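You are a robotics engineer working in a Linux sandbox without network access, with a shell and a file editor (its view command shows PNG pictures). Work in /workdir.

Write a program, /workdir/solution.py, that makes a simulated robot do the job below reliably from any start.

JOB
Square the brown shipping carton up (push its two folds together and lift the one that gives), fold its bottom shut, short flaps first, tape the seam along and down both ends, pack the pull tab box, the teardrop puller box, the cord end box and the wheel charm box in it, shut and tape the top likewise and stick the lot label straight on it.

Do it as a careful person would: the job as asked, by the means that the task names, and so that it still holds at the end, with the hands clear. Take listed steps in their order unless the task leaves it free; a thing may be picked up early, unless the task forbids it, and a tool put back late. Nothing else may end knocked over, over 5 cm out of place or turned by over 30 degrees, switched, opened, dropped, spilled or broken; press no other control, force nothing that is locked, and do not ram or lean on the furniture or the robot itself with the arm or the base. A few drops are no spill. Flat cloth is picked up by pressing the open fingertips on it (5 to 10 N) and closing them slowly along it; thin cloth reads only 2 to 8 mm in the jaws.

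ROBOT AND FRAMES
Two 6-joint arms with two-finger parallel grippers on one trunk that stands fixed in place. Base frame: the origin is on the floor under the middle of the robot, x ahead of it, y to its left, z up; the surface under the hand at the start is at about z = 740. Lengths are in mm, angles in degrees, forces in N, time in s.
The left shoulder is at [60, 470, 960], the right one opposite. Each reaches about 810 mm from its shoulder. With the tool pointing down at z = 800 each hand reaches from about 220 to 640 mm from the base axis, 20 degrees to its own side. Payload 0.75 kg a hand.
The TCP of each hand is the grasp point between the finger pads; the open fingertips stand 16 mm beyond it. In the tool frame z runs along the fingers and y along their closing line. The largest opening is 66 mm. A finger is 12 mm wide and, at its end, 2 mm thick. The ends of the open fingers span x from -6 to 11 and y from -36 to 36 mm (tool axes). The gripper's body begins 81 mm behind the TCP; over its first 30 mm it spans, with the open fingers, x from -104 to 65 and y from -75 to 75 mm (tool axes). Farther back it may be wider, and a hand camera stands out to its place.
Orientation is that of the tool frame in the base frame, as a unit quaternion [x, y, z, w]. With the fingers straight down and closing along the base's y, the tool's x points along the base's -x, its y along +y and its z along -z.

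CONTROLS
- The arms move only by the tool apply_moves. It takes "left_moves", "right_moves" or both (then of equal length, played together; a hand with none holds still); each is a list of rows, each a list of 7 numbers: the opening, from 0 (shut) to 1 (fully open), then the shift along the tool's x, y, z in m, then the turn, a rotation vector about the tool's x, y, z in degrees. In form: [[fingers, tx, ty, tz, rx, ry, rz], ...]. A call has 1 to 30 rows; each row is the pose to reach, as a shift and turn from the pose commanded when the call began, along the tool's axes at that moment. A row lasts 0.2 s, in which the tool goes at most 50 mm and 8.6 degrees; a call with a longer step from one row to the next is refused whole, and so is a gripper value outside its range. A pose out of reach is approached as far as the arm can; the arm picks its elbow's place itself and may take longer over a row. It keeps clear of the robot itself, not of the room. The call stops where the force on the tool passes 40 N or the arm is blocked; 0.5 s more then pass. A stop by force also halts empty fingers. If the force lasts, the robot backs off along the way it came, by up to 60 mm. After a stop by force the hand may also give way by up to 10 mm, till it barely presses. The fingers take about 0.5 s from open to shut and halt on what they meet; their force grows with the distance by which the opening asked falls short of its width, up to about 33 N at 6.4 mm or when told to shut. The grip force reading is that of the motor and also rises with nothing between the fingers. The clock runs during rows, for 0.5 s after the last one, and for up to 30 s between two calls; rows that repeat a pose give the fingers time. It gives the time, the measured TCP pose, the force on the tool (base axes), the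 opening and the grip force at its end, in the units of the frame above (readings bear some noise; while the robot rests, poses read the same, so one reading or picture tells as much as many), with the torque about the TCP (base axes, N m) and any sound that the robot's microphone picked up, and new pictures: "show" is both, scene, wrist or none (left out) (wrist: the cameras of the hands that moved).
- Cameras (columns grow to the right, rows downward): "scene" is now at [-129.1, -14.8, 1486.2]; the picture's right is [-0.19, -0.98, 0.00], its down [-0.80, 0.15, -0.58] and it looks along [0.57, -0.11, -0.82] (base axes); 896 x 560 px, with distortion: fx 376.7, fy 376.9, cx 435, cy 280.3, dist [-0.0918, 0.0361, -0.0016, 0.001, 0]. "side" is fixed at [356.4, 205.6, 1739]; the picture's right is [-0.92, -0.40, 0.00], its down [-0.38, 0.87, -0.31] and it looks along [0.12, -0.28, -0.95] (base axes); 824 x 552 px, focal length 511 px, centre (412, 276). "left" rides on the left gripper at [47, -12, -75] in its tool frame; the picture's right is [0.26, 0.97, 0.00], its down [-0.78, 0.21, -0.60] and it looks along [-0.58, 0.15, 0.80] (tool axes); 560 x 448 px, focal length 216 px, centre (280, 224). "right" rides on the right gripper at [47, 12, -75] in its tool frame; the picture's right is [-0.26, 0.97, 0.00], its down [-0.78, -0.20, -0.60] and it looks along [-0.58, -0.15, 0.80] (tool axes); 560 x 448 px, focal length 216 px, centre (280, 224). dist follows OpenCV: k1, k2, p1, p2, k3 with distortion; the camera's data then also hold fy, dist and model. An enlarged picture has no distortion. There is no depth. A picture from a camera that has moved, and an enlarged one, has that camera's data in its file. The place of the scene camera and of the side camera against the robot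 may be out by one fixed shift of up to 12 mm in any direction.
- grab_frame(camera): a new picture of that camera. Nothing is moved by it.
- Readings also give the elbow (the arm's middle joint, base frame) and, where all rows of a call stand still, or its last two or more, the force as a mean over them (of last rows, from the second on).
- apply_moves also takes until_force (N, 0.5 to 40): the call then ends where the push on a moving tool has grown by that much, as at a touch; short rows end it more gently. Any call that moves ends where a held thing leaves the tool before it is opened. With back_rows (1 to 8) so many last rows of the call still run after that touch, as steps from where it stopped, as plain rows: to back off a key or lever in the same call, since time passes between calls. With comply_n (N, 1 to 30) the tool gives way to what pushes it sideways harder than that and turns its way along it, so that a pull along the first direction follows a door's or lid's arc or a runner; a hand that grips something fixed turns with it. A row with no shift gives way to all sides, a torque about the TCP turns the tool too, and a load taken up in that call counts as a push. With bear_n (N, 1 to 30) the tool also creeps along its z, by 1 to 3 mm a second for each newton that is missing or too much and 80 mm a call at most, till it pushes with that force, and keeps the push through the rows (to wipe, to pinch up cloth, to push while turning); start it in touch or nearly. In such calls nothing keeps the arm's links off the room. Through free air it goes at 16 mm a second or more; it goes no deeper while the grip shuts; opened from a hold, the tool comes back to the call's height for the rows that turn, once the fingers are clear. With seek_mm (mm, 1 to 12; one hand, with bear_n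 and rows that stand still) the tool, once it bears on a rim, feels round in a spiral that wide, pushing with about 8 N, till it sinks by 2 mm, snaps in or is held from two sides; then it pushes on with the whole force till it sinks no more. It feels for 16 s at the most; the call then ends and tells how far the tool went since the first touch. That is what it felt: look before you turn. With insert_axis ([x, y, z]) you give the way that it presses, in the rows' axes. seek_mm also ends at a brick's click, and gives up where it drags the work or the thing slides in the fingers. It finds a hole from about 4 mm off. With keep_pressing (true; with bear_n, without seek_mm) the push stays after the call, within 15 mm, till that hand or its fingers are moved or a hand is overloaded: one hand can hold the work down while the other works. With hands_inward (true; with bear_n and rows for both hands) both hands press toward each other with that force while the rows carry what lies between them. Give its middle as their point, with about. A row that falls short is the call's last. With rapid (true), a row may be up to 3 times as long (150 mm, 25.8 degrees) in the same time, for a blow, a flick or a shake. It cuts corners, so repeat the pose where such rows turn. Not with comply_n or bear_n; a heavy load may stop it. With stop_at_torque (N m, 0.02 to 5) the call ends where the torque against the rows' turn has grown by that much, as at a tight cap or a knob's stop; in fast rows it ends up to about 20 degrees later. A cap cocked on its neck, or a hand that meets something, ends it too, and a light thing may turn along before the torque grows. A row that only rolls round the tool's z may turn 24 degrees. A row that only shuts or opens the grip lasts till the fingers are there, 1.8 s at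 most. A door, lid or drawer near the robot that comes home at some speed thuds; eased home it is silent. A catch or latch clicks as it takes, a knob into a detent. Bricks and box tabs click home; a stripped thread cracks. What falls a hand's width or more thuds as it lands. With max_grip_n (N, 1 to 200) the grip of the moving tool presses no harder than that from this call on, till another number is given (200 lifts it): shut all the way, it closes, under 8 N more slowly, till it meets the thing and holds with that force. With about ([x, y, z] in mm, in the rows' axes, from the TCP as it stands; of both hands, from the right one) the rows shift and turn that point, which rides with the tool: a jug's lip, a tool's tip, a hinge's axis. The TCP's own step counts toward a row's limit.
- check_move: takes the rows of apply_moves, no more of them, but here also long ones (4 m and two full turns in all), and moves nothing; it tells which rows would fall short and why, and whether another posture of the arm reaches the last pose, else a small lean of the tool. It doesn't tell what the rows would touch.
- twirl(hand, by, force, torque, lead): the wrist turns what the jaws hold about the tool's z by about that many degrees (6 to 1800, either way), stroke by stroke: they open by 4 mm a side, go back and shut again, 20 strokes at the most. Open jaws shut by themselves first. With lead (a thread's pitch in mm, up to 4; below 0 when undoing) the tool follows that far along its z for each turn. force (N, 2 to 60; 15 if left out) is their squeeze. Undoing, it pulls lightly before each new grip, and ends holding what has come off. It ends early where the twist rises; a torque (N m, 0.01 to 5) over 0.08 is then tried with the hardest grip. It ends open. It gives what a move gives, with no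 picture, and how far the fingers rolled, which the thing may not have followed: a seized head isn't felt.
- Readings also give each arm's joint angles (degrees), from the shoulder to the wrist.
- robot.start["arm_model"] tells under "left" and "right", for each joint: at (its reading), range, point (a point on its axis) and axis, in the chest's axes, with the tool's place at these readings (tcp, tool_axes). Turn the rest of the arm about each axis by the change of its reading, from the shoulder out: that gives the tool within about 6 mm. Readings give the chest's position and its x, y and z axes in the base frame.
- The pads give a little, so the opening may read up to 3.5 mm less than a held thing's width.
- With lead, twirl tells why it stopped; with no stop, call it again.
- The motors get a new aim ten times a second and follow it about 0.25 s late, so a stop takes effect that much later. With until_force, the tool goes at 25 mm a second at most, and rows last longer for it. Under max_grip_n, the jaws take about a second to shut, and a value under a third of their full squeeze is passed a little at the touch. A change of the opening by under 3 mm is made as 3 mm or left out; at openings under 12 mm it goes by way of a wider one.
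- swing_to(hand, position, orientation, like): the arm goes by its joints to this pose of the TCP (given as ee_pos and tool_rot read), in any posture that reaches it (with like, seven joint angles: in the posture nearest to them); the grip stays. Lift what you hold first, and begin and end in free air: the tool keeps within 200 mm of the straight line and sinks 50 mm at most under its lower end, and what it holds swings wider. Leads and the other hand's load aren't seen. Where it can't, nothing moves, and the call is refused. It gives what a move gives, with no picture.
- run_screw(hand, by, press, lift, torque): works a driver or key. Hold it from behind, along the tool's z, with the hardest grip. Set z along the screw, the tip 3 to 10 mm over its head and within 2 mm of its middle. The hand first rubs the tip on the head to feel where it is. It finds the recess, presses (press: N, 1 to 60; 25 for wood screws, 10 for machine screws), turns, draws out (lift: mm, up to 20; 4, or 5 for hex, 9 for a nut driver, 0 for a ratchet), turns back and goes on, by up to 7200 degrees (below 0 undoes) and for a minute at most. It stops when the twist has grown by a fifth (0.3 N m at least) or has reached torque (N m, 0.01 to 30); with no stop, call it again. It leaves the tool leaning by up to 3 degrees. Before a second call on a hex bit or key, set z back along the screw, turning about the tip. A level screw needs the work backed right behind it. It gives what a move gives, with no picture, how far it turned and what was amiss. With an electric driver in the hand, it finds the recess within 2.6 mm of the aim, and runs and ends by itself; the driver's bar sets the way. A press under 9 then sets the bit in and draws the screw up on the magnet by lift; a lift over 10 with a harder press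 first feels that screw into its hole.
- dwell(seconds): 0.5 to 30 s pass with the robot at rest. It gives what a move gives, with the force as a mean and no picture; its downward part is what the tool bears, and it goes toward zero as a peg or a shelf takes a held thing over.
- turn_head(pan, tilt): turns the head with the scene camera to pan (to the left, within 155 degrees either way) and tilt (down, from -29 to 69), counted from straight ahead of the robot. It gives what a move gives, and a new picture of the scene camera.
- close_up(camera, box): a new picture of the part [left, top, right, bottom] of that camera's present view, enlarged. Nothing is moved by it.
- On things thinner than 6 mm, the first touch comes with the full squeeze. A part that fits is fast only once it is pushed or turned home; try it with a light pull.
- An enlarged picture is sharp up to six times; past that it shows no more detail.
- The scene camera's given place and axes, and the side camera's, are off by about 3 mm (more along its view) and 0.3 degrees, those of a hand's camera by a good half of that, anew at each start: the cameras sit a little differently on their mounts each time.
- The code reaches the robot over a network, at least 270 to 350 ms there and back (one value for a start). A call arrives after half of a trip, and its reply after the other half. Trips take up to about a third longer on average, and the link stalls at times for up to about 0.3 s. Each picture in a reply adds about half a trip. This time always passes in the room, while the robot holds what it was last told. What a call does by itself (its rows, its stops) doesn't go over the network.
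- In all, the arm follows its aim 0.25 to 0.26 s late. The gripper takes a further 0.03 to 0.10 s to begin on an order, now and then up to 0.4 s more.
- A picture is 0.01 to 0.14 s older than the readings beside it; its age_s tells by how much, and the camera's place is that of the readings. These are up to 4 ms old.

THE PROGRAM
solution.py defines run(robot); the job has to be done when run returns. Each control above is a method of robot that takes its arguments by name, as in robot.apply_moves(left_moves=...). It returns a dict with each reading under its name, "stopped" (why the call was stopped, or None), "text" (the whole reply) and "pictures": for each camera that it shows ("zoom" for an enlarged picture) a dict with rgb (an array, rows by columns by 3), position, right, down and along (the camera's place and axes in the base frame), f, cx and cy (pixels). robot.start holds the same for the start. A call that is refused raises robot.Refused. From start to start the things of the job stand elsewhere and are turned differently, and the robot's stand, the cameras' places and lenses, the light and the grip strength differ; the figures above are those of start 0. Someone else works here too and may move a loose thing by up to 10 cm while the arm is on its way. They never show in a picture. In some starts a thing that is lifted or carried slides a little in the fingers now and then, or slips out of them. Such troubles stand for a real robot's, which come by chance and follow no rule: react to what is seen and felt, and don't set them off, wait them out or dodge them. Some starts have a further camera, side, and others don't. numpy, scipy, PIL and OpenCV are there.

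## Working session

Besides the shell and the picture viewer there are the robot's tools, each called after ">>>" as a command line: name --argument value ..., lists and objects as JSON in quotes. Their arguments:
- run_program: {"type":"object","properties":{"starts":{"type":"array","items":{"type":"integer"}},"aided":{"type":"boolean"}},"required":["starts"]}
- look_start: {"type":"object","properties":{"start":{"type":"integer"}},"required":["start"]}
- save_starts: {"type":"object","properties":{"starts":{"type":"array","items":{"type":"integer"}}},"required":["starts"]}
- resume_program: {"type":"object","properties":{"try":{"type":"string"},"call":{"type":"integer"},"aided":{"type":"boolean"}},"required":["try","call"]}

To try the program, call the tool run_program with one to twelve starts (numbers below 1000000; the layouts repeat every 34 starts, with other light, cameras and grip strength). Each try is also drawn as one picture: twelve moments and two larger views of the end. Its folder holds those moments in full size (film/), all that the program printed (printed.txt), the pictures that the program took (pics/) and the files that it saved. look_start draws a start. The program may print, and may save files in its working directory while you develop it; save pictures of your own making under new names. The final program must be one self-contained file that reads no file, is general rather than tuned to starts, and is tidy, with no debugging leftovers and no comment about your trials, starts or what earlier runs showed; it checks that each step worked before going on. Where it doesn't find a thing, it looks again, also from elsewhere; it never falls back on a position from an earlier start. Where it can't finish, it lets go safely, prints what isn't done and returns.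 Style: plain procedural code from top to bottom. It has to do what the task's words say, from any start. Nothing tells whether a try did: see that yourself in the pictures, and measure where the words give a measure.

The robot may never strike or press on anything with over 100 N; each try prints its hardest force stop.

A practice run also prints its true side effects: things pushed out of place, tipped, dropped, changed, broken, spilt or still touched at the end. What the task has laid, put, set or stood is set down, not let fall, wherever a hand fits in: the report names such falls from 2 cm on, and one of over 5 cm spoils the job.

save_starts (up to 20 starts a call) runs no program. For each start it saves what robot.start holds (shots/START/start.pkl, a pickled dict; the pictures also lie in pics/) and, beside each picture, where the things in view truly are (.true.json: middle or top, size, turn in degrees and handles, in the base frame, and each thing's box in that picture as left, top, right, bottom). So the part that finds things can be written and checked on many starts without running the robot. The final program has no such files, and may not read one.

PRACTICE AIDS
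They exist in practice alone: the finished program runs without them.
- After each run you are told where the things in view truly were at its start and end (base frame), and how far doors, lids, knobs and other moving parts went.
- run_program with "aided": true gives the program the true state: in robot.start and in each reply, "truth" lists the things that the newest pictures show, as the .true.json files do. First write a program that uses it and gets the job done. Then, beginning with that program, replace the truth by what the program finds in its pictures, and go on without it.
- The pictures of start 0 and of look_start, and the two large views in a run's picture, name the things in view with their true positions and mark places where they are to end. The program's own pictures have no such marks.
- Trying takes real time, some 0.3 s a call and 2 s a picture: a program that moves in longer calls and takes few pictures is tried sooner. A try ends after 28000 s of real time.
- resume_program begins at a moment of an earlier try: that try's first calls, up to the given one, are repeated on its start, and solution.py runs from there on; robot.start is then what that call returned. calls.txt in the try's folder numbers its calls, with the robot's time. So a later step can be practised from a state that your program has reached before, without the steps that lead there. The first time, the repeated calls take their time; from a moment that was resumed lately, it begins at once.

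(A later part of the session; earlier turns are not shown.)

```bash
cd /workdir; cat dev/core.py
```

```text
import re
from functools import partial

import numpy as np
import cv2
from scipy.spatial.transform import Rotation

HANDS = ('left', 'right')
JOINTS = [0, 1, 3, 4, 5, 6]
TABLE = 740.0
FULL_STRETCH = 592

# Joint servos: stiffness (N m / rad), droop under the arm's weight (deg / N m), friction band (deg).
STIFFNESS = np.array([65, 265, 230, 10, 37, 10.0])
DROOP = np.array([0, .11, .11, .35, .15, 0])
FRICTION = np.array([.13, .25, .48, .2, .25, .24])
FRICTION_PER_LOAD = np.array([0, .055, 0, .1, .1, 0])

bot = None
arm = {}
latest = {}


class Trouble(Exception):
    """A step did not go as planned."""


# ---------------------------------------------------------------- geometry

def vec(*a):
    return np.array(a if len(a) > 1 else a[0], float)


def unit(v):
    return vec(v) / np.linalg.norm(v)


def rot(v):
    return Rotation.from_rotvec(np.radians(vec(v))).as_matrix()


def rotvec(R):
    return np.degrees(Rotation.from_matrix(R).as_rotvec())


def rx(a):
    return rot([a, 0, 0])


def ry(a):
    return rot([0, a, 0])


def rz(a):
    return vec([cosd(a), -sind(a), 0], [sind(a), cosd(a), 0], [0, 0, 1])


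def axes(z, y):
    """Tool orientation with the fingers along z and the closing line nearest to y."""
    z = unit(z)
    y = unit(vec(y) - z * (vec(y) @ z))
    return np.column_stack([np.cross(y, z), y, z])


def between(start, goal, f):
    return vec(start) + (vec(goal) - start) * f


def sind(a):
    return np.sin(np.radians(a))


def cosd(a):
    return np.cos(np.radians(a))


DOWN = axes([0, 0, -1], [0, 1, 0])
UP = vec(0, 0, 1)


# ---------------------------------------------------------------- arms

def forward(h, q):
    """Tool place, tool axes, and the joints' points and axes at these true joint angles."""
    a = arm[h]
    R, t, points, lines = np.eye(3), a['chest'].copy(), [], []
    for c, u, K, angle in zip(a['points'], a['axes'], a['cross'], np.radians(q - a['zero'])):
        points.append(R @ c + t)
        lines.append(R @ u)
        Q = np.eye(3) + np.sin(angle) * K + (1 - np.cos(angle)) * K @ K
        t = t + R @ (c - Q @ c)
        R = R @ Q
    return R @ a['tcp'] + t, R @ a['tool'], vec(points), vec(lines)


def joint_step(state, p, R):
    """Joint change (deg) that takes the arm from this state toward a pose, and how far off it is."""
    p0, R0, points, lines = state
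    miss = np.r_[p - p0, np.radians(rotvec(R @ R0.T)) * 200]
    J = np.vstack([np.cross(lines, p0 - points).T, lines.T * 200])
    return np.degrees(J.T @ np.linalg.solve(J @ J.T + 30 * np.eye(6), miss)), np.linalg.norm(miss)


def inverse(h, p, R, q):
    for _ in range(25):
        step, miss = joint_step(forward(h, q), p, R)
        if miss < .1:
            break
        q = np.clip(q + step * min(1, 15 / np.abs(step).max()), *arm[h]['range'])
    return q, miss


def posture(h, p, R):
    """Joint angles for a tool pose, with the wrist bent the usual way."""
    wrist = p - 200 * R[:, 2] - arm[h]['shoulder']
    waist = np.degrees(np.arctan2(wrist[1], wrist[0])) * arm[h]['axes'][0][2]
    found = [inverse(h, p, R, vec(waist, 15, 90, forearm, 60, roll)) for forearm in (0, -100, 100) for roll in (0, -120, 120)]
    return min(found, key=lambda f: max(f[1], .5) + 5 * (f[0][4] < 0))[0]


def weight_torque(p, R, points, lines):
    torque = np.cross(lines, p - 120 * R[:, 2] - points)[:, 2] * .012
    torque[:3] += np.cross(lines, (points[2] + points[4]) / 2 - points)[:3, 2] * .01
    torque[1] += np.cross(lines[1], points[2] - points[1])[2] * .008
    return torque


def command_for(h, p, R, push):
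    """The pose to command so that the soft arm gets to (p, R) and pushes there with that force."""
    a = arm[h]
    q, _ = inverse(h, p, R, a['q'])
    a['side'] = np.clip(a['side'] + (q - a['q']) / .08, -1, 1)
    a['trim'] *= np.exp(-np.abs(q - a['q']).max() / 40)
    a['q'] = q
    p0, R0, points, lines = forward(h, q)
    weight = weight_torque(p0, R0, points, lines)
    torque = np.cross(lines, p0 + R0 @ a['contact'] - points) @ push / 1000
    torque += np.cross(lines, p0 + R0 @ a['load_at'] - points)[:, 2] * a['load'] / 1000
    lead = DROOP * weight + a['side'] * (FRICTION + FRICTION_PER_LOAD * np.abs(weight))
    p1, R1, _, _ = forward(h, q - a['offset'] + lead + a['trim'] + np.degrees(torque / STIFFNESS))
    p, R = p + p1 - p0 - a['shift'], R1 @ R0.T @ R
    stretch = p - 200 * R[:, 2] - a['shoulder']
    return p - stretch * max(0, 1 - FULL_STRETCH / np.linalg.norm(stretch)), R


def take_readings(reply):
    """Notes a reply; the hands' poses are corrected by the joints' offsets and the arm's shift."""
    latest.clear()
    latest.update(reply)
    for h in HANDS:
        a = arm[h]
        a['read'] = vec(reply[h + '_ee_pos']), Rotation.from_quat(reply[h + '_tool_rot']).as_matrix()
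        q = vec(reply[h + '_joint angles'])[JOINTS]
        (p0, R0, _, _), (p1, R1, _, _) = forward(h, q), forward(h, q + a['offset'])
        a.update(at=a['read'][0] + p1 - p0 + a['shift'], facing=R1 @ R0.T @ a['read'][1], angles=q + a['offset'],
                 force=vec(reply[h + '_wrist_force']), width=reply[h + '_gripper_width'])
    return reply


def adopt(h):
    """Plan on from where the hand is read to be."""
    a = arm[h]
    a.update(p=a['at'].copy(), R=a['facing'].copy(), q=a['angles'].copy(), push=np.zeros(3),
             side=np.zeros(6), trim=np.zeros(6))


def restart(h):
    """Commands the pose where the hand is, so that the commanded pose is known again."""
    a = arm[h]
    adopt(h)
    p, R = command_for(h, a['p'], a['R'], a['push'])
    try:
        take_readings(bot.swing_to(hand=h, position=p.tolist(), orientation=Rotation.from_matrix(R).as_quat().tolist(),
                                   like=list(map(float, latest[h + '_joint angles']))))
        a['sent'] = a['read'] if latest['stopped'] else (p, R)
    except bot.Refused:
        a['sent'] = a['read']


def start_arms(robot):
    global bot
    bot = robot
    for h in HANDS:
        m = robot.start['arm_model'][h]
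        pick = lambda key: vec([m[key][j] for j in JOINTS])
        lines = vec([unit(u) for u in pick('axis')])
        arm[h] = dict(chest=vec(robot.start['chest position']), points=pick('point'), axes=lines, zero=pick('at'),
                      cross=[np.cross(np.eye(3), u) for u in lines], range=pick('range').T, tcp=vec(m['tcp']),
                      tool=vec(m['tool_axes']).T, contact=vec(2.5, 0, 16), load=0.0, load_at=np.zeros(3),
                      offset=np.zeros(6), shift=np.zeros(3), holds=None, g=min(1.0, robot.start[h + '_gripper_width'] / 66))
        arm[h]['shoulder'] = arm[h]['chest'] + arm[h]['points'][1]
    take_readings(robot.start)


def to(p=None, R=None, g=None, push=None):
    """A way point: place of the hand's contact point, orientation, opening and push. None keeps each as it is."""
    return p, R, g, push


def via(h, p, R, g=None):
    """Way points for a straight line on which the wrist's joints turn evenly."""
    a = arm[h]
    start, turn = aim(h), posture(h, vec(p) - R @ a['contact'], R) - a['q']
    parts, ways = int(max(np.abs(turn).max() / 15, np.linalg.norm(p - start) / 45)) + 1, []
    for f in np.arange(1, parts) / parts:
        q = a['q'] + turn * f
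        for _ in range(5):
            place, facing, points, lines = forward(h, q)
            place = place + facing @ a['contact']
            q[:3] += np.degrees(np.linalg.solve(np.cross(lines[:3], place - points[:3]).T, between(start, p, f) - place)).clip(-15, 15)
            q[2] = max(q[2], 45)
        ways.append(to(place, facing, g))
    return ways + [to(p, R, g)]


def aim(h):
    """Where the hand's contact point is meant to be."""
    return arm[h]['p'] + arm[h]['R'] @ arm[h]['contact']


def point(h):
    """Where the hand's contact point is read to be."""
    return arm[h]['at'] + arm[h]['facing'] @ arm[h]['contact']


def rows_needed(h, start, end):
    """The rows that a step takes. A stretched arm goes slowly, or its joints' friction would read as a collision."""
    was, now = (np.linalg.norm(pose[0] - 200 * pose[1][:, 2] - arm[h]['shoulder']) for pose in (start, end))
    return max(np.linalg.norm(end[0] - start[0]) / 48, np.linalg.norm(rotvec(start[1].T @ end[1])) / 8.4,
               abs(was - now) / np.interp(max(was, now), [525, 550, 563, 580], [50, 12, 3.5, 2]))


def send(rows, again=3, **options):
    """Plays rows of commanded poses, {hand: [(p, R, g)]}. It goes on after a stop that only a flap or a stretched arm causes."""
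    fine = {h: [] for h in rows}
    before = {h: arm[h]['sent'] for h in rows}
    for i in range(len(next(iter(rows.values())))):
        parts = int(max(rows_needed(h, before[h], rows[h][i]) for h in rows)) + 1
        for h in rows:
            (p0, R0), (p, R, g) = before[h], rows[h][i]
            fine[h] += [(p0 + (p - p0) * k / parts, R0 @ rot(rotvec(R0.T @ R) * k / parts), g) for k in range(1, parts + 1)]
            before[h] = p, R
    count = len(next(iter(fine.values())))
    for i in range(0, count, 30):
        moves = {}
        for h in fine:
            p0, R0 = arm[h]['sent']
            moves[h + '_moves'] = [list(map(float, np.r_[g, R0.T @ (p - p0) / 1000, rotvec(R0.T @ R)]))
                                   for p, R, g in fine[h][i:i + 30]]
            arm[h]['sent'] = fine[h][min(i + 30, count) - 1][:2]
        why = take_readings(bot.apply_moves(**moves, **options))['stopped']
        if not why and 'out of reach' not in latest['text']:
            continue
        plans = {h: dict(arm[h]) for h in HANDS}
        for h in HANDS:
            restart(h)
        stop = re.search(r'row (\d+) \((\w+) hand', why or '')
        require(stop, why or 'a pose was out of reach')
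        a = arm[stop.group(2)]
        if 'left the tool' in why and a['holds']:
            lost = a['holds']
            a.update(holds=None, load=0.0)
            raise Trouble(f'the {lost} slipped out of the hand')
        require(again and ('left the tool' in why or re.search('limit at 4[01] N', why) and a['angles'][2] < 62), why)
        done = i + int(stop.group(1)) - 1
        rest = {h: fine[h][done:] if h in fine else [plans[h]['sent'] + (plans[h]['g'],)] * (count - done) for h in HANDS}
        for h in HANDS:
            arm[h].update({key: plans[h][key] for key in ('p', 'R', 'q', 'push', 'side', 'trim')})
        return send(rest, again - 1, **options)


def move(left=None, right=None, step=35, turn=7, **options):
    """Takes the hands through their way points, leg by leg together; step and turn are per row."""
    ways = {h: w if isinstance(w, list) else [w] for h, w in zip(HANDS, (left, right)) if w is not None}
    rows = {h: [] for h in ways}
    for i in range(max(map(len, ways.values()))):
        legs, count = {}, 1
        for h in ways:
            a = arm[h]
            p, R, g, push = ways[h][i] if i < len(ways[h]) else to()
            shift = np.zeros(3) if p is None else vec(p) - aim(h)
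            spin = np.zeros(3) if R is None else rotvec(a['R'].T @ R)
            more = np.zeros(3) if push is None else vec(push) - a['push']
            a['g'] = a['g'] if g is None else g
            legs[h] = aim(h), shift, a['R'], spin, a['push'], more
            count = max(count, np.linalg.norm(shift) / step, np.linalg.norm(spin) / turn, np.linalg.norm(more) / 4)
        count = int(np.ceil(count - 1e-6))
        for h, (p, shift, R, spin, push, more) in legs.items():
            a = arm[h]
            for f in np.arange(1, count + 1) / count:
                a['R'] = R @ rot(spin * f)
                a['p'] = p + shift * f - a['R'] @ a['contact']
                a['push'] = push + more * f
                rows[h].append(command_for(h, a['p'], a['R'], a['push']) + (a['g'],))
    return send(rows, **options)


def go(h, ways, **options):
    return move(**{h: ways}, **options)


def settle(*hands, within=1.0, tries=3):
    """Trims the commands of free hands until the readings agree with the plan."""
    for _ in range(tries):
        off = [h for h in hands if np.linalg.norm(point(h) - aim(h)) > within]
        if not off:
            break
        for h in off:
            a = arm[h]
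            p, R, points, lines = forward(h, a['angles'])
            miss, _ = joint_step((a['at'], a['facing'], points, lines), a['p'], a['R'])
            way = np.where(np.abs(miss) > .05, np.sign(miss), a['side'])
            a['trim'] += np.clip(miss * np.where(way * a['side'] > .5, 1, .4), -3, 3)
            a['side'] = way
        move(**{h: [to(), to()] for h in off})


def give(h, direction):
    """Millimetres that the hand's contact point yields per newton along a direction."""
    p, R, points, lines = forward(h, arm[h]['q'])
    lever = np.cross(lines, p + R @ arm[h]['contact'] - points) @ direction
    return np.sum(lever ** 2 / STIFFNESS) / 1000


def feel(ways, reach=40, hold=3, firm=4.5):
    """Steps the hands on, {hand: direction}, until each meets something; it then rests there with a light push."""
    todo, gone, free = list(ways), dict.fromkeys(ways, 0), {}
    while todo and min(gone[h] for h in todo) < reach:
        steps = {h: np.clip(6 * give(h, ways[h]), 3, 8) for h in todo}
        move(**{h: to(aim(h) + steps[h] * ways[h]) for h in todo}, step=8)
        for h in list(todo):
            gone[h] += steps[h]
            force = -arm[h]['force'] @ ways[h]
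            free[h] = min(free.get(h, 7), force) if h in free else np.clip(force, 2, 7)
            short = lag(h) @ ways[h]
            if force > max(free[h], 2) + firm and short > 0:
                todo.remove(h)
                arm[h]['p'] = arm[h]['p'] - short * ways[h]
                arm[h]['q'] = inverse(h, arm[h]['p'], arm[h]['R'], arm[h]['q'])[0]
                arm[h]['push'] = hold * ways[h]
    move(**{h: to() for h in ways})
    return not todo


def require(condition, otherwise):
    if not condition:
        raise Trouble(otherwise)


def lag(h):
    """How far the hand's contact point is held back from its aim."""
    return aim(h) - point(h)


def bear(h):
    """Moves a pushing hand's aim to where the surface is felt, so that the whole push arrives. Gives that shift."""
    way, start = unit(arm[h]['push']), aim(h)
    for _ in range(3):
        short = lag(h) @ way
        if abs(short) < 2.5:
            break
        go(h, [to(aim(h) - way * np.clip(short, -12, 12)), to()], step=6)
    return aim(h) - start


def heard(sound):
    return re.search(rf'heard:.*\b{sound}\b', latest['text']) is not None
```

```bash
cd /workdir; cat dev/prep.py
```

```text
# ---------------------------------------------------------------- making room

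PLATE_FRONT, PLATE_TOP = 185, 846
HAND_BODY = np.vstack([block((-22, 30), (-75, 75), (-108, -81)), block([65], (-24, 24), (-95, -73)), block([-104], (-22, 22), (-140, -100))])
OPEN_FINGERS = np.vstack([block((-3 - .33 * d, 8 + .27 * d), (-35 - .35 * d, 35 + .35 * d), [16 - d]) for d in range(0, 80, 10)])
LIP_PLACES, HOOK_X, SQUARE = (0, 25, 50), -35, 85.5


def outline(pose, xs, ys):
    """A rectangle on the table, by its corners in order."""
    return at(pose, [(xs[0], ys[0], 0), (xs[1], ys[0], 0), (xs[1], ys[1], 0), (xs[0], ys[1], 0)])[:, :2]


def apart(a, b):
    """The gap between two such rectangles; below zero they overlap."""
    gaps_found = []
    for one, other in ((a, b), (b, a)):
        normal = (np.roll(one, -1, 0) - one)[:, ::-1] * [1, -1]
        normal /= np.linalg.norm(normal, axis=1, keepdims=True)
        gaps_found.append(((other @ normal.T).min(0) - (one * normal).sum(1)).max())
    return max(gaps_found)


def feeder_outline():
    return outline(seen['label'], (-58, 88), (-61, 61))


def gun_outlines():
    return [outline(seen['tape gun'], *sides) for sides in (((-16, 92), (-30, 48)), ((-1, 77), (-45, 63)), ((-154, 0), (-31, -6)),
                                                           ((-35, 155), (-64, 25)))]


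def hook(pose, angle, out=0):
    """Place and orientation for the right finger that holds the right fold up while the walls stand at that angle."""
    fold = vec(HOOK_X, -110 - 150 * cosd(angle) - 4 * sind(angle), 744 + 150 * sind(angle) - 4 * cosd(angle))
    under, slope = np.interp(angle, [2, 25], [4, 14]), max(angle, 54)
    return (at(pose, fold + under * vec(0, cosd(slope), -sind(slope)) - out * vec(0, sind(slope), cosd(slope))),
            rz(pose[2]) @ rx(np.interp(angle, [60, 150], [30, 50])) @ DOWN)


def lip_hold(pose, x, y, z):
    """Place and orientation for the shut left fingers, leaning back so that the upper layer can rise past them."""
    return at(pose, [x, y, z]), rz(pose[2]) @ ry(-48) @ rx(-8) @ rz(-82) @ DOWN


def far_things():
    """Points of whatever stands behind the flat carton, told by its sharp edges."""
    x, y = seen['label'][:2]
    view = look('scene', block((x, x + 200), (y - 550, y), [TABLE]), 0)
    dy, dx = np.gradient(overhead(view, cv2.GaussianBlur(np.log(view['light']), (0, 0), 1.5), (x + 230, y - 320, 0), TABLE, 220, 2), 2)
    points = np.argwhere(np.hypot(dx, dy)[:, :90] > .025)[::5, ::-1] * 2.0 + [x + 10, y - 540]
    known = [outline(seen['flat carton'], (-140, 145), (-280, 130)), outline(seen['tape gun'], (-160, 240), (-140, 80))]
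    return vec([(x + 200, y)] + [p for p in points if all(cv2.pointPolygonTest(k.astype(np.float32), tuple(p), False) < 0 for k in known)])


def room_round(pose, ys):
    """The gap between the carton, reaching that far to its right and left, and the other things."""
    beyond = (site['behind'] - pose[:2]) @ rz(pose[2])[:2, :2]
    return min(np.maximum(beyond[:, 0] - 122, beyond[:, 1] - ys[1] - 30).min(),
               *[apart(outline(pose, (-122, 122), ys), thing) for thing in site['things']])


def lip_room(pose, y):
    return min(hand_room('left', *lip_hold(pose, -129, y, 746)), hand_room('left', *lip_hold(pose, -112, y, 744)))


def squaring_room(pose):
    """The least room, in mm, that the arms, the table and the other things leave for squaring the carton at a pose."""
    return min(max(lip_room(pose, y) - y / 5 for y in LIP_PLACES), room_round(pose, (-262, 198)),
               555 - np.linalg.norm(at(pose, [HOOK_X, -170, 1000]) - arm['right']['shoulder']),
               at(pose, [(-125, -265, 0), (HOOK_X - 30, -373, 0)])[:, 0].min() - PLATE_FRONT,
               at(pose, [(-140, 50, 0), (-125, 0, 0), (HOOK_X - 10, -275, 0)])[:, 0].min() - site['front'],
               *[apart(outline(pose, (HOOK_X - 25, HOOK_X + 25), (-360, -260)), thing) for thing in site['things']])


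def squaring_pose():
    """A pose with room for squaring, near to where the flat carton lies."""
    def merit(pose):
        return min(squaring_room(pose), 15) - np.linalg.norm((pose - seen['flat carton']) * [1, 1, 3]) / 30

    best = max([seen['flat carton'], *block(range(400, 540, 20), range(-280, 0, 20), range(-36, 10, 9))], key=merit)
    for step in (10, 5):
        best = max(best + block(*[(-step, 0, step)] * 3) * [1, 1, .45], key=merit)
    return best


def drag_flat_carton(goal):
    """Slides the flat carton to the goal under the right fingertips, round whatever is in the way."""
    def press(pose, z, push=(0, 0, 0)):
        return to(at(pose, [0, -120, z]), rz(pose[2]) @ DOWN, 1, push)

    def fits(pose, slack):
        return squaring_room(pose) > min(squaring_room(goal), 12) - slack

    def path(detour):
        middle = (pose + goal) / 2 + detour * [1, 1, (goal - pose)[2] / 100]
        return [between(a, b, f) for a, b in ((pose, middle), (middle, goal)) for f in (1 / 3, 2 / 3, 1)]

    arm['right']['contact'] = TIP
    for _ in range(4):
        pose = find('flat carton')
        if fits(pose, 5):
            return
        way = path(max(block(*[range(-60, 61, 30)] * 3), key=lambda detour: sum(
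            min(room_round(p, (-260, 110)), 6) for p in path(detour)) - np.linalg.norm(detour) / 20))
        go('right', via('right', *press(pose, 860)[:3]))
        if moved(pose, find('flat carton')) > 6:
            continue
        go('right', press(pose, 765), step=25)
        go('right', [press(pose, 749), press(pose, 749, -5 * UP), to()], step=5)
        pulls = [3 * unit(at(b, [0, -120, 0]) - at(a, [0, -120, 0]) + UP) - 5 * UP for a, b in zip([pose] + way, way)]
        go('right', [press(p, 749, pull) for p, pull in zip(way, pulls)] + [to(), to(), to(push=-2 * UP)], step=8, turn=2.5)
        go('right', [press(goal, 753), press(goal, 765), press(goal, 900)], step=25)
        seen['flat carton'] = goal
        flat_report('dragged', goal)
    if not fits(find('flat carton'), 15):
        raise Trouble('the flat carton could not be slid to a free place')


def survey():
    """Finds the things, moves the gun aside, and chooses where on the table to work."""
    site['front'], site['left'] = table_edges()
    for name in ('label', *BOXES):
        find(name)
    site['gun'] = find('tape gun')
    if site['gun'][1] > -505:
        attempt(move_gun, vec(site['gun'][0], -535, site['gun'][2]))
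    site.update(things=gun_outlines() + [feeder_outline()], behind=far_things())
    site['squaring'], ahead = squaring_pose(), np.clip(site['front'] - 305, 0, 20)
    site.update(standing=vec(385 + ahead, -45, 0), taping=vec(378 + ahead, -98 + ahead / 2, 21),
                packing=vec(min(375 + ahead, seen['label'][0] - 192), 50, -2),
                work=[outline((0, 0, 0), (0, 900), (-400, 150)), outline((0, 0, 0), (0, 500), (-400, 228)),
                      outline(site['squaring'], (-130, 130), (0, 200))])
    note('site', site['squaring'], seen['flat carton'], site['front'], site['left'])


# ---------------------------------------------------------------- boxes

HEMMED_IN = 500


def box_outline(pose):
    return outline(pose, (-45, 45), (-26, 26))


def box_grip(pose, floor, lean, low, tilt=0):
    """Place and orientation of fingertips that hold a box that low, leaning along it, with the box rocked on an edge by tilt."""
    edge = 26 * np.sign(tilt)
    return (at(pose, vec(0, -edge, floor) + rx(tilt) @ [15 - (lean - 20) * .8, edge, low]),
            rz(pose[2]) @ rx(tilt) @ ry(-lean) @ DOWN)


def hand_room(h, p, R):
    """The room, in mm, that a fingertip pose leaves to the robot's base plate and to the end of the arm's easy reach."""
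    body = (HAND_BODY - TIP) @ R.T + p
    return min(np.maximum(body[:, 0] - PLATE_FRONT, body[:, 2] - PLATE_TOP).min(),
               570 - np.linalg.norm(p - 216 * R[:, 2] - arm[h]['shoulder']))


def strain(h, p, R):
    """How awkward a pose of the fingertips is for the arm; under 100 it is easy."""
    cramped = 8 * max(0, 10 - hand_room(h, p, R))
    if cramped > 300:
        return 1000
    p = p - R @ TIP
    q, miss = inverse(h, p, R, posture(h, p, R))
    return (cramped + 50 * miss + abs(q[5]) / 2 + abs(q[3]) / 4 + 5 * max(0, 30 - q[4])
            + 10 * max(0, abs(q[3]) - 150, abs(q[5]) - 150))


def finger_room(name, p, R, out):
    """The gap that the open fingers leave to the other boxes and the feeder on their way to a grip, which ends against out."""
    way = [p, p + 18 * out] + [p + between(36 * out, -85 * R[:, 2], f) for f in (0, .25, .5, .75)]
    points = np.vstack([(OPEN_FINGERS - TIP) @ R.T + place for place in way])
    solids = [(seen[other], (45, 26, TABLE + BOX_HEIGHT)) for other in BOXES if other != name and other in seen]
    solids += [(seen['label'], (58, 39, LABEL_LEVEL + 2)), (shifted(seen['label'], 24, 0), (64, 61, LABEL_LEVEL + 2))]
    return min((np.abs((points - at(pose, [0, 0, 0])) @ rz(pose[2])) - reach).max(1).min() for pose, reach in solids)


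def grip_place(pose, lean, low, tilt):
    """Place and orientation of the fingertips for picking a box off the table, and the direction that they come from."""
    p, R = box_grip(pose, TABLE, lean, low, tilt)
    return p + .45 * tilt * rz(pose[2])[:, 1], R, rz(pose[2]) @ rx(tilt) @ UP


def easiest_grip(name, pose, leans=(20,), tilts=(0,)):
    """How awkward the best grip on a box is, and that grip: the box's pose (maybe turned by half), lean and tilt."""
    grips = []
    for way in (pose, pose + [0, 0, 180]):
        for lean, tilt, _ in block(leans, tilts, [0]):
            room = min(finger_room(name, *grip_place(way, lean, 10, tilt)), apart(box_outline(pose), feeder_outline()) + 3)
            cost = HEMMED_IN if room < 2 else strain('left', *box_grip(way, TABLE + 10, lean, 10, tilt)) + 12 * max(0, 7 - room)
            grips.append((cost + lean - 20 + 2.5 * abs(tilt), way, lean, tilt))
    return min(grips, key=lambda grip: grip[0])


def take_box(name, low, height, leans=(20,), tilts=(0,)):
    """Picks a box up by its long sides and lifts it by that height."""
    a = arm['left']
    a['contact'] = TIP
    grip = []

    def place_over(pose):
        cost, *grip[:] = easiest_grip(name, pose, leans, tilts)
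        require(cost < HEMMED_IN, f'there is no room to grip the {name}')
        p, R = box_grip(grip[0], TABLE, grip[1], 10, grip[2])
        return p - 85 * R[:, 2], R

    pose = hover(name, 'left', place_over)
    was, lean, tilt = grip
    box_report('hover', name, was, pose)
    pose = vec(*pose[:2], was[2] + upper_side(pose[2] - was[2]))
    p, R, out = grip_place(pose, lean, low, tilt)
    go('left', to(p + (46 - low) * out, R))
    settle('left')
    go('left', [to(p)] + SHUT_JAWS + [to(), to()], step=10, max_grip_n=14)
    if not 46 < a['width'] < 56 + abs(tilt) / 4:
        raise Trouble(f'the {name} was not gripped')
    a['holds'] = name
    go('left', [to(p + 15 * UP), to(p + height * UP)], step=20)
    box_report('lifted', name)


def put_box(pose, floor, clear, lean, low, tilt=0):
    """Sets the held box down there, from that height; tilted, it lands on one edge and rocks flat."""
    p, R = box_grip(pose, floor, lean, low, tilt)
    above, out = vec(p[0], p[1], clear), rz(pose[2]) @ rx(tilt) @ UP
    go('left', via('left', above, R))
    settle('left')
    box_report('above', arm['left']['holds'])
    go('left', [to(p + 18 * UP)], step=15)
    go('left', [to(p + UP), to()], step=5)
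    arm['left']['holds'] = None
    go('left', [to(p + 2 * UP, g=.92), to(), to(), to(p + 25 * out), to(above + 9 * (out - UP))], step=20)
    go('left', to(g=1), max_grip_n=200)


def parking_room(pose, zones):
    return min(apart(box_outline(pose), zone) for zone in zones)


def neighbours(name):
    return [box_outline(seen[other]) for other in BOXES if other != name and other in seen] + [feeder_outline()]


def slide_box(name):
    """Slides a box that the open fingers can't get round to a freer place, under the shut fingertips."""
    def press(pose, z):
        outward = unit(np.r_[pose[:2] - arm['left']['shoulder'][:2], 0])
        return vec(*pose[:2], TABLE + BOX_HEIGHT + z), leaning(outward, 22, np.cross(UP, outward))

    def merit(place):
        passing = min(parking_room(between(pose, place, f), others) for f in (.2, .4, .6, .8, 1))
        on_table = min(place[0] - max(site['front'] + 30, 280), site['left'] - 40 - place[1])
        return (min(parking_room(place, neighbours(name)), 35) + min(on_table, 0) - moved(pose, place) / 8
                - 100 * (passing < min(parking_room(pose, others), 5) - 1))

    arm['left']['contact'] = TIP
    pose = hover(name, 'left', lambda pose: (press(pose, 75)[0] - 20 * press(pose, 0)[1][:, 2], press(pose, 0)[1]))
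    others = neighbours(name) + [outline(carton['pose'], (-80, 80), (-116, 116)) if carton else outline(seen['flat carton'], (-121, 121), (-261, 111))]
    place = max(pose + block(range(-70, 71, 10), range(-70, 71, 10), [0]), key=merit)
    pull = 2 * unit(np.r_[(place - pose)[:2], 1]) - 4 * UP
    go('left', [to(*press(pose, 55), 0), to(), to(), to(*press(pose, 12))], step=15)
    settle('left')
    go('left', [to(*press(pose, 0)), to(push=-4 * UP), to(), to(press(place, 0)[0], push=pull), to(), to(push=SLACK), to(press(place, 15)[0])], step=5)
    go('left', to(press(place, 90)[0]))
    seen[name] = place
    box_report('slid', name, place)


def park_box(name):
    """Sees to it that a box stands on the left, clear of the work and easy to grip."""
    pose, leans, tilts = find(name), (20, 35), (0, -10, 10, -20, 20)
    if parking_room(pose, site['work']) > 0 and easiest_grip(name, pose)[0] < 170:
        return
    if easiest_grip(name, pose, leans, tilts)[0] >= HEMMED_IN:
        slide_box(name)
        pose = find(name)
    lean = easiest_grip(name, pose, leans, tilts)[2]
    for place in sorted(block(range(290, 620, 6), range(200, 480, 10), [90]), key=lambda place: place[0] + abs(place[1] - 290) / 3):
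        corners = box_outline(place)
        if (corners[:, 0].min() > site['front'] + 5 and corners[:, 1].max() < site['left'] - 5 and parking_room(place, site['work']) > 5
                and parking_room(place, neighbours(name)) > 24 and easiest_grip(name, place, [lean])[0] < 150):
            break
    else:
        raise Trouble(f'there is no place for the {name}')
    passing = min(apart(outline(between(pose, place, f), (-50, 50), (-50, 50)), feeder_outline()) for f in (0, .2, .4, .6, .8))
    height = 62 if passing > 15 else 98
    take_box(name, 10, height, [lean], tilts)
    put_box(easiest_grip(name, place, [lean])[1], TABLE, TABLE + 12 + height, lean, 10)
    seen[name] = place
    box_report('parked', name, place)
    go('left', to(vec(*aim('left')[:2], 860)))
    require(parking_room(find(name, 'left'), site['work']) > -5, f'the {name} is still in the way')


def park_boxes():
    """Parks the boxes, the freest and farthest left first."""
    waiting = list(BOXES)
    while waiting:
        name = max(waiting, key=lambda name: min(finger_room(name, *grip_place(seen[name], 20, 10, 0)), 8) + seen[name][1] / 100)
        attempt(park_box, name)
        waiting.remove(name)
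    rest('left')


# ---------------------------------------------------------------- squaring

def tube(shape):
    """The opened carton on its side: shape is its pose and the angle of its end walls."""
    base = block((-120, 120), np.array([-1, 1]) * (111 + 3 * sind(shape[3])), [741])
    return [at(shape, np.vstack([base, base + [0, -150 * cosd(shape[3]), 4 + 152 * sind(shape[3])]]))]


def follow_tube():
    """Looks again at the lying carton, flat or opened, and gives its pose."""
    if seen['tube'][3] > 10:
        seen['tube'] = see_carton(tube, [15, 15, 8, 15], seen['tube'])
    else:
        pose = glance('flat carton', 'scene', seen['tube'][:3])
        require(pose is not None, 'the flat carton is not where it was')
        seen['tube'] = np.r_[pose, 2]
    return seen['tube'][:3]


def hold_lip(pose, y):
    """Presses the left fingers on the narrow lip by which the carton's lower layer stands out. Gives the table's felt height."""
    go('left', to(*lip_hold(pose, -129, y + 15, 762)), step=20)
    go('left', to(*lip_hold(pose, -129, y + 15, 750)), step=5)
    require(feel({'left': -UP}, hold=2), 'the table was not felt')
    table, lift, ahead = point('left')[2], 6.5, rz(pose[2])[:, 0]
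    for _ in range(4):
        go('left', [to(*lip_hold(pose, -129, y + 15, table + lift + 7), push=SLACK), to(), to(*lip_hold(pose, -128, y, table + lift)), to()], step=5)
        settle('left')
        go('left', [to(*lip_hold(pose, -116, y, table + lift)), to(*lip_hold(pose, -113, y, table + lift - 3))], step=3)
        note('lip in', y, point('left')[2] - table)
        feel({'left': unit(.35 * ahead - UP)}, hold=5)
        height = point('left')[2] - table
        note('lip', table, lift, height)
        if 2 < height < 6:
            go('left', [to(push=2 * ahead - 10 * UP), to()])
            if lag('left')[2] < 3:
                return table
        lift += -2 if height > 6 else 1
        leave_lip(ahead)
        pose = follow_tube()
    raise Trouble('the lip of the carton was not felt')


def leave_lip(ahead):
    """Lifts the left fingers off, parting them first in case the card's edge has got between them."""
    lip = point('left')
    go('left', [to(lip, push=SLACK), to(g=.2), to(), to(lip + 11 * UP - 4 * ahead), to(g=0), to()], step=5)


def hold_deeper(ahead, table):
    """Moves the left fingers from the lip well onto the lower flap, which the opened carton has laid bare."""
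    lip = point('left')
    place = lip + (9 if lip[2] > table + 1.5 else 13) * ahead
    leave_lip(ahead)
    go('left', [to(place + 10 * UP), to(place + 5 * UP), to()], step=4)
    settle('left')
    feel({'left': -UP}, hold=5)
    go('left', [to(push=-10 * UP), to()])
    note('deeper', point('left')[2] - table, (point('left') - lip) @ ahead)


def square_carton():
    """Holds the left fold's side down, pushes the right fold toward it and lifts that until the carton stays square."""
    if 'tube' in seen:
        rest(*HANDS)
        seen['tube'] = see_carton(tube, [30, 30, 15, 15], *[np.r_[seen['tube'][:3], angle] for angle in (3, 30, 55, 80)])
        seen['flat carton'] = seen['tube'][:3]
        if seen['tube'][3] > SQUARE:
            return
    if 'tube' not in seen or seen['tube'][3] <= 10:
        drag_flat_carton(site['squaring'])
        seen['tube'] = np.r_[seen['flat carton'], 2]
    arm['left']['contact'], arm['right']['contact'] = vec(6, 2, 16), vec(2.5, -33, 16)
    pose, angle = seen['tube'][:3], seen['tube'][3]
    y = max(LIP_PLACES, key=lambda y: min(lip_room(pose, y), 18) - y / 8)
    fold, R = hook(pose, angle)
    beside = -22 * rz(pose[2])[:, 1]
    move(via('left', *lip_hold(pose, -135, y + 40, 850), 0), via('right', fold + beside + 105 * UP, R, 1))
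    require(moved(pose, follow_tube()) < (15 if angle > 10 else 6), 'the carton was moved')
    table = hold_lip(pose, y)
    pose, low = follow_tube() if angle <= 10 else pose, 0
    ahead, across, _ = rz(pose[2]).T

    def sweep(start, end, push):
        angles = np.linspace(start, end, int(abs(end - start) / 5.5) + 2)
        go('right', [to(hook(pose, a)[0] + low, hook(pose, a)[1], push=push * across) for a in angles], step=10)

    if angle > 10:
        go('right', to(hook(pose, angle)[0] + beside), step=15)
    else:
        go('right', [to(at(pose, [HOOK_X, -272, 765]))], step=20)
        go('right', [to(at(pose, [HOOK_X, -272, 750]))], step=5)
        feel({'right': -UP}, hold=2)
        low, angle = (point('right')[2] - TABLE) * UP, 30
        go('right', to(hook(pose, 2, -1)[0] + low, push=1.5 * across), step=3)
        sweep(5, 40, 1)
        flat_report('40')
        seen['tube'][3] = 40
        follow_tube()
        if seen['tube'][3] < 28:
            sweep(35, 5, 0)
            raise Trouble('the carton did not open')
        sweep(45, 112, 1)
        flat_report('112')
        sweep(112, angle, 0)
        flat_report('rest')
        hold_deeper(ahead, table)
        seen['tube'][3] = 42
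        follow_tube()
    for _ in range(5):
        pose = seen['tube'][:3]
        for start, end in ((angle, 110), (110, 139)):
            require(point('left')[2] > table + 1, 'the left fingers slipped off the carton')
            sweep(start, end, 1)
        flat_report('top')
        sweep(139, 70, 0)
        flat_report('rest')
        seen['tube'][3], angle = 86, 70
        follow_tube()
        require(seen['tube'][3] < 100, 'the carton caught on the hand')
        if seen['tube'][3] > SQUARE:
            break
    else:
        raise Trouble('the carton does not stay square')
    leave_lip(ahead)
    move([to(aim('left') - 10 * ahead + 5 * UP), to(lip_hold(pose, -150, y + 60, 900)[0])],
         [to(aim('right') - 25 * across + 25 * UP), to(aim('right') - 60 * across + 100 * UP)])
    rest('left')


def stand_carton_up(goal):
    """Pinches the upper flap of the carton's bottom and stands the carton on its head at the goal."""
    def pinch(Q, middle, bend=0, back=0):
        R = ry(bend) @ axes([cosd(30), sind(30), 0], -UP)
        return middle + Q @ ([-46, 0, 76.5] + ry(bend) @ [-62, 0, 0] - back * R[:, 2]), Q @ R

    a = arm['right']
    a['contact'] = PAD
    shape = seen['tube'] = see_carton(tube, [40, 40, 20, 5], seen['tube'])
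    lying, middle = rz(shape[2]), at(shape, [0, -75 * cosd(shape[3]), 818])
    p, R = pinch(lying, middle, 15, 45)
    go('right', via('right', p + 60 * UP, R, .8) + [to(p - 4 * UP)])
    if moved(shape, see_carton(tube, [30, 30, 15, 5], shape)) > 12:
        raise Trouble('the carton was moved')
    go('right', [to(pinch(lying, middle, 15)[0] - 8 * UP), to(g=.4), to(*pinch(lying, middle, 15), 0), to(), to(), to()], step=15)
    if a['width'] < .8:
        raise Trouble("the carton's flap was not gripped")
    a['holds'] = 'carton'
    go('right', to(*pinch(lying, middle + 25 * UP, 5)), step=10)
    upright, halfway = rz(goal[2]) @ ry(90), vec(goal[0], middle[1], 862)
    turn = rotvec(upright @ lying.T)
    go('right', [to(*pinch(rot(turn * f) @ lying, between(middle, halfway, f) + (10 + 40 * sind(162 * f)) * UP)) for f in (.25, .5, .75, 1)]
       + [to(*pinch(upright, vec(*goal[:2], 880)))], step=25, turn=5)
    go('right', [to(*pinch(upright, vec(*goal[:2], 859))), to()], step=6)
    a['holds'] = None
    go('right', [to(g=.6), to(), to(), to(aim('right') - 55 * a['R'][:, 2])], step=15)
    stand_at(goal)
    carton['top'] = BOTTOM
    rest('right')
    locate(FLAP)
```

```bash
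cd /workdir; cat dev/steps.py | head -290
```

```text
# ---------------------------------------------------------------- folding

HALF_LENGTH, FLAP = 114, 73
BOTTOM, TOP = 909, 836
TIP = vec(2.5, 0, 16)
PAD = vec(2.5, 0, 6)
SLACK = np.zeros(3)
SHUT_JAWS = [to(g=0), to(), to(), to()]
carton = {}


def stand_at(pose):
    """Notes where the carton stands: s runs along its seam to the left, c across it away from the robot."""
    c, s, _ = rz(pose[2]).T
    carton.update(pose=vec(pose), centre=vec(pose[0], pose[1], 0), yaw=pose[2], s=s, c=c)
    return s, c


def standing(shape, height):
    """The standing carton up to that height: shape is its pose and the angle by which it is out of square."""
    body = np.vstack([block((-77.5, 77.5), (-107.5, 107.5), (741, height)), block((-70.5, 70.5), (-112, 112), (741, height)),
                      block((-77.5, 77.5), (-111, 111), (carton['top'] - 92, carton['top'] - 4))])
    return [at(shape, body + np.outer(body[:, 0], [0, sind(shape[3]), 0]))]


def locate(flaps=0):
    """Looks where the standing carton is now; its upper flaps stand up by that much."""
    parts_at = partial(standing, height=carton['top'] + flaps - 1)
    directions = stand_at(see_carton(parts_at, [40, 40, 15, 4], np.r_[carton['pose'], 0])[:3])
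    check('located')
    return directions


def on(s, c, z):
    return carton['centre'] + s * carton['s'] + c * carton['c'] + z * UP


def leaning(toward, by, closing):
    """Tool orientation for fingers that point down and, by that angle, toward a level direction."""
    return axes(toward * sind(by) - UP * cosd(by), closing)


def short_flap_arc(end, hinge, angle, off=0):
    """The place for a fingertip that pushes a short flap (end: 1 left, -1 right) which stands at that angle."""
    r = 62 - angle / 6
    return on(end * (111 - r * sind(angle) + (7 + off) * cosd(angle)), 0, hinge + r * cosd(angle) + (7 + off) * sind(angle))


def pinch_flap(pinch):
    """Pinches a flap with the right hand, trying to either side where it does not stand upright."""
    for angle in (0, 25, -25):
        go('right', [to(*pinch(angle, 45), .65), to(*pinch(angle, 20)), to(*pinch(angle))] + SHUT_JAWS)
        if arm['right']['width'] > .8:
            return angle
        go('right', [to(g=.65), to(), to(*pinch(angle, 45))])
    raise Trouble('a flap of the carton was not gripped')


def fold_short_flaps(goal):
    """Creases the right flap until it stays down, and leaves the left hand holding the left one down."""
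    hinge = carton['top'] - 6
    arm['right']['contact'], arm['left']['contact'] = PAD, TIP

    def pinch(angle, back=0):
        Q, R = rot(-carton['c'] * angle), leaning(carton['c'], 25, carton['s'])
        return on(-111, -10, hinge) + Q @ (67 * UP - back * R[:, 2]), Q @ R

    go('right', via('right', *pinch(0, 55), .65))
    locate(FLAP)
    go('right', [to(*pinch(a)) for a in [*range(pinch_flap(pinch) + 8, 40, 8), 40, 32, 24]], turn=4)
    was, way = carton['pose'], []
    for f in (.25, .5, .75, 1):
        s, c = stand_at(between(was, goal, f))
        way.append(to(*pinch(22)))
    go('right', way + [to(), to(g=.35), to(), to(*pinch(22, 45))], step=15, turn=4)
    check('creased')

    arm['right']['contact'] = TIP
    move(via('left', on(175, 0, hinge + 70), leaning(-s, 28, c), 1), [to(on(-150, 0, hinge + 120), leaning(s, 50, -c), 1)])
    s, c = locate(FLAP)
    move([to(on(135, 0, hinge - 5)), to(on(120, 0, hinge - 5))],
         [to(short_flap_arc(-1, hinge, 10, 25)), to(short_flap_arc(-1, hinge, 18, 4))], step=20)
    pushes = [(a, 3 * cosd(a) * s) for a in (30, 45, 60, 75, 90)]
    move([to(push=-f / 2) for a, f in pushes],
         [to(short_flap_arc(-1, hinge, a), push=f - 4 * sind(a) * UP) for a, f in pushes] + [to()], step=8)
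    check('pushed')
    move([to(push=SLACK), to(aim('left') + 15 * s, g=0), to(short_flap_arc(1, hinge, 0, 10) + 20 * c)],
         [to(short_flap_arc(-1, hinge, 70, 10), push=SLACK), to(on(-100, 0, hinge + 85)), to(R=leaning(c, 10, s))])
    for along in (-100, -106, -94):
        s, c = locate(FLAP)
        go('right', to(on(along, 0, hinge + 60)))
        settle('right', within=2)
        go('right', [to(on(along, 0, hinge + 20)), to(on(along + 3, 0, hinge - 23)), to()], step=12)
        note('straddle', lag('right'))
        if lag('right')[2] > -14:
            break
        go('right', [to(on(along, 0, hinge + 20)), to(on(along, 0, hinge + 85))], step=20)
    else:
        raise Trouble('the right short flap could not be creased')
    go('right', [to(on(-109, 0, hinge - 23), g=14 / 66), to(), to()], step=12)
    check('straddled')
    go('right', [to(g=.5), to(on(-88, 0, hinge - 20), g=.8)], step=8)
    pushes = [(a, 4 * cosd(a) * s) for a in (0, 15, 30, 45, 60, 75, 92)]
    move([to(short_flap_arc(1, hinge, a) + 20 * c, push=-f - 3 * sind(a) * UP) for a, f in pushes] + [to()],
         [to(push=f) for a, f in pushes], step=8)
    check('left pushed')
    require(np.linalg.norm(lag('left')) < 20, 'the left short flap did not fold')
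    go('right', [to(on(-92, 0, hinge - 20), g=1, push=SLACK), to(), to(on(-92, 0, hinge + 95))], step=20)
    check('shorts')


def hold_shut():
    """Presses both long flaps flat under the left fingertips."""
    s, c, top = carton['s'], carton['c'], carton['top']
    if np.linalg.norm(aim('left') - on(75, 0, top + 15)) > 30:
        arm['left']['contact'] = TIP
        go('left', to(vec(*aim('left')[:2], max(aim('left')[2], top + 85))))
        go('left', via('left', on(75, 0, top + 85), leaning(-s, 28, c), 1) + [to(on(75, 0, top + 28), push=-4 * UP)], step=20)
    x, y, z = aim('left')
    go('left', [to((x, y, min(z, top + 16)), g=.7 if z > top + 16 else None, push=-8 * UP),
                to((x, y, top + 4), g=.5, push=-15 * UP), to()], step=5)
    check('shut')
    require(abs(point('left')[2] - top - 2) < 11, 'the flaps do not lie flat')


def fold_long_flaps():
    """Creases both long flaps and leaves the left hand holding them shut."""
    s, c, hinge = carton['s'], carton['c'], carton['top'] - 2
    arm['right']['contact'] = PAD

    def pinch(side, angle, back=0):
        Q, R = rot(-side * s * angle), leaning(s, 58, side * c)
        return on(-94, side * 75.5, hinge) + Q @ (63 * UP - back * R[:, 2]), Q @ R

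    near, far = partial(pinch, -1), partial(pinch, 1)
    go('right', via('right', on(-150, -76, hinge + 125), near(0)[1], .65))
    go('right', [to(*near(a)) for a in [*range(pinch_flap(near) + 8, 48, 8), 48]], turn=4)
    check('near 48')
    require(np.linalg.norm(lag('right')) < 18, 'the near long flap did not fold')
    go('left', [to(on(100, 20, hinge + 28), push=SLACK), to(on(165, 0, hinge + 85), leaning(-s, 28, c), 1)])
    go('right', [to(*near(a)) for a in (56, 64, 72, 78, 78, 65, 52, 44)] + [to(g=.3), to(), to(*near(42, 55))], turn=4.5)
    check('near')
    go('right', [to(aim('right') - 15 * s + 40 * UP)])
    go('right', via('right', on(-145, 60, hinge + 110), far(0)[1], .65))
    go('right', [to(*far(a)) for a in [*range(pinch_flap(far) + 8, 72, 8), 72]], turn=4)
    check('far')
    require(np.linalg.norm(lag('right')) < 18, 'the far long flap did not fold')
    go('left', [to(on(85, -20, hinge + 85)), to(on(75, -20, hinge + 65)), to(on(75, -12, hinge + 45)),
                to(on(75, 0, hinge + 30), push=-4 * UP)], step=12)
    go('right', [to(*far(60), .35), to(), to(aim('right') - 45 * s + 8 * UP), to(aim('right') - 100 * s + 50 * UP)], step=15)
    check('out')
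    hold_shut()


# ---------------------------------------------------------------- taping

GRIP_ON_GUN, ROLLER_ON_GUN = vec(-40, -18.3, 774), vec(141.5, -50.5, 769)
GUN_RIM = disc(37.5, 9, 53.5, [TABLE])
MIDDLE = vec(2.5, 0, 0)
gun = {}


def in_hand(points, slip):
    """Points of the gun in the right tool's frame, when the gun has slipped by this shift and turn in the jaws."""
    return (points - GRIP_ON_GUN) @ DOWN @ rot(slip[3:]).T + MIDDLE + slip[:3]


def see_gun_in_hand():
    """Looks how the gun has slipped in the right hand, and gives the distance by which that moves its roller."""
    a = arm['right']

    def parts_at(slip):
        return [in_hand(part, slip) @ a['facing'].T + a['at'] for part in (GUN_HUB, GUN_HANDLE)]

    guesses = [vec(0, 0, 0, 0, pivot, 0) for pivot in (-10, 0, 12, 24, 36)]
    view = look('right', parts_at(np.zeros(6))[0], 90)
    view['light'][cover(view, [block((-150, -25), (27, 120), (-24, -14)) @ a['facing'].T + a['at']])] = 0
    edge = rim(view, hue(view, 'pink'), [part for guess in guesses for part in parts_at(guess)])
    require(len(edge) > 60, 'the tape gun is not in the hand as it should be')
    found = [fit(lambda x: gaps(view, edge, parts_at(x)), guess, [6, .7, 2, 1, 20, 1]) for guess in guesses]
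    gun['slip'] = max(found, key=lambda slip: (abs(slip[4]) < 50) * np.sum(np.abs(gaps(view, edge, parts_at(slip))) < 1.5))
    noteview('gun', view, hue(view, 'pink'), parts_at(gun['slip']), gun['slip'], np.mean(np.abs(gaps(view, edge, parts_at(gun['slip']))) < 1.5))
    gun_report()
    return np.linalg.norm(in_hand(ROLLER_ON_GUN, gun['slip']) - in_hand(ROLLER_ON_GUN, np.zeros(6)))


def gun_leaning(by):
    """Tool orientation in which the gun's handle leads along the seam, raised by that angle."""
    return axes(carton['c'], UP * cosd(by) - carton['s'] * sind(by)) @ rot(gun['slip'][3:]).T


def grip_gun():
    """Grips the gun's handle next to the roll and gives the gun's pose."""
    a = arm['right']
    a['contact'], gun['slip'] = MIDDLE, np.zeros(6)
    pose = hover('tape gun', 'right', lambda pose: (at(pose, GRIP_ON_GUN) + 70 * UP, rz(pose[2]) @ DOWN))
    grip = at(pose, GRIP_ON_GUN)
    go('right', to(grip + 28 * UP, rz(pose[2]) @ DOWN))
    settle('right')
    go('right', [to(grip)] + SHUT_JAWS, step=10)
    if not 18 < a['width'] < 26:
        raise Trouble('the tape gun was not gripped')
    a.update(holds='tape gun', load=2.6, load_at=vec(-70, 25, 0))
    return pose


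def gun_raised(pose, f, lift=0):
    """The way point at which the gun from that pose is rolled onto its rim, f of the way to where it can be lifted."""
    turn = rz(between(pose[2], 30, f)) @ rx(-62 * f)
    height = TABLE + lift - ((GUN_RIM - GRIP_ON_GUN) @ turn.T)[:, 2].min()
    return to(vec(*between(at(pose, GRIP_ON_GUN)[:2], (385, -490), f), height), turn @ DOWN @ rot(gun['slip'][3:]).T)


def gun_aloft():
    return to(vec(450, -420, 1020), rz(75) @ ry(45) @ rx(-78) @ DOWN)


def gun_over(x):
    """The way point at which the hand carries the gun over the seam, clear of the carton."""
    return to(on(x, 0, carton['top'] + 222), axes(carton['c'] + .08 * UP, UP * cosd(66) - carton['s'] * sind(66)), push=SLACK)


def move_gun(place):
    """Moves the gun to that place, barely off the table, unless it lies there already."""
    if moved(find('tape gun'), place) > 25:
        pose = grip_gun()
        go('right', [gun_raised(pose, 0, 12), gun_raised(place, 0, 12)], step=15)
        put_gun_down(place)
        rest('right')
        require(moved(find('tape gun'), place) < 25, 'the tape gun is not in its place')


def take_gun():
    """Flat, the gun would pivot in the jaws; so it is rolled onto its rim before it is lifted."""
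    pose = grip_gun()
    go('right', [gun_raised(pose, f) for f in np.linspace(.125, 1, 8)], step=15, turn=4)
    gun_report()
    go('right', [gun_raised(pose, 1, 60), gun_aloft()], step=20, turn=5)
    require(see_gun_in_hand() < 35, 'the tape gun slipped in the hand')


def put_gun_down(pose):
    a = arm['right']
    a['contact'] = MIDDLE
    if aim('right')[2] > 900:
        x = (aim('right') - carton['centre']) @ carton['s']
        if x > -250:
            go('right', [gun_over(min(x, 200)), gun_over(-172)], step=25, turn=5)
        go('right', gun_aloft(), step=25, turn=5)
        see_gun_in_hand()
        a['contact'] = in_hand(GRIP_ON_GUN, gun['slip'])
        go('right', gun_raised(pose, 1, 60), step=25, turn=5)
    if a['R'][2, 2] > -.8:
        go('right', [gun_raised(pose, f) for f in np.linspace(1, .125, 8)], step=12, turn=4)
    go('right', [gun_raised(pose, 0), to()], step=8, turn=4)
    a.update(holds=None, load=0.0)
    go('right', [to(), to(g=.8), to(), to(), to(aim('right') + 60 * UP), to(aim('right') + 180 * UP)])
    seen['tape gun'] = pose


def pry(angle):
    """Reckons with the gun as turned by that angle between the jaws, which a push across it pries apart."""
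    gun['slip'][5] = angle
    arm['right']['contact'] = in_hand(ROLLER_ON_GUN, gun['slip'])


def tape_wall(end, lean, heights):
    """Rolls along an end wall (1 left, -1 right), turning the hand toward it until the roller presses hard enough."""
    way, stuck = -end * carton['s'], False
    for z in heights:
        for _ in range(9):
            go('right', [to(on(end * 123, 0, carton['top'] + z), gun_leaning(lean), push=5.5 * way), to()], step=5, turn=2.5)
            stuck |= heard('rip')
            missing = -lag('right') @ way / give('right', way) - (.3 if z == heights[0] else 1.1)
            check(f'wall{z}'); note('   F', 5.5 + lag('right') @ way / give('right', way), 'w', arm['right']['width'], 'pry', gun['slip'][5])
            if missing < 0 or arm['right']['width'] > 27.5:
                break
            pry(gun['slip'][5] + end * np.clip(4 * missing, 2, 5))
    require(stuck, 'the tape did not stick on an end wall')


def tape_seam():
    """Rolls one strip up the right end, along the seam and down the left end, and cuts it."""
    if not arm['left']['push'].any():
        hold_shut()
    s, c = locate()
    top = carton['top']
```

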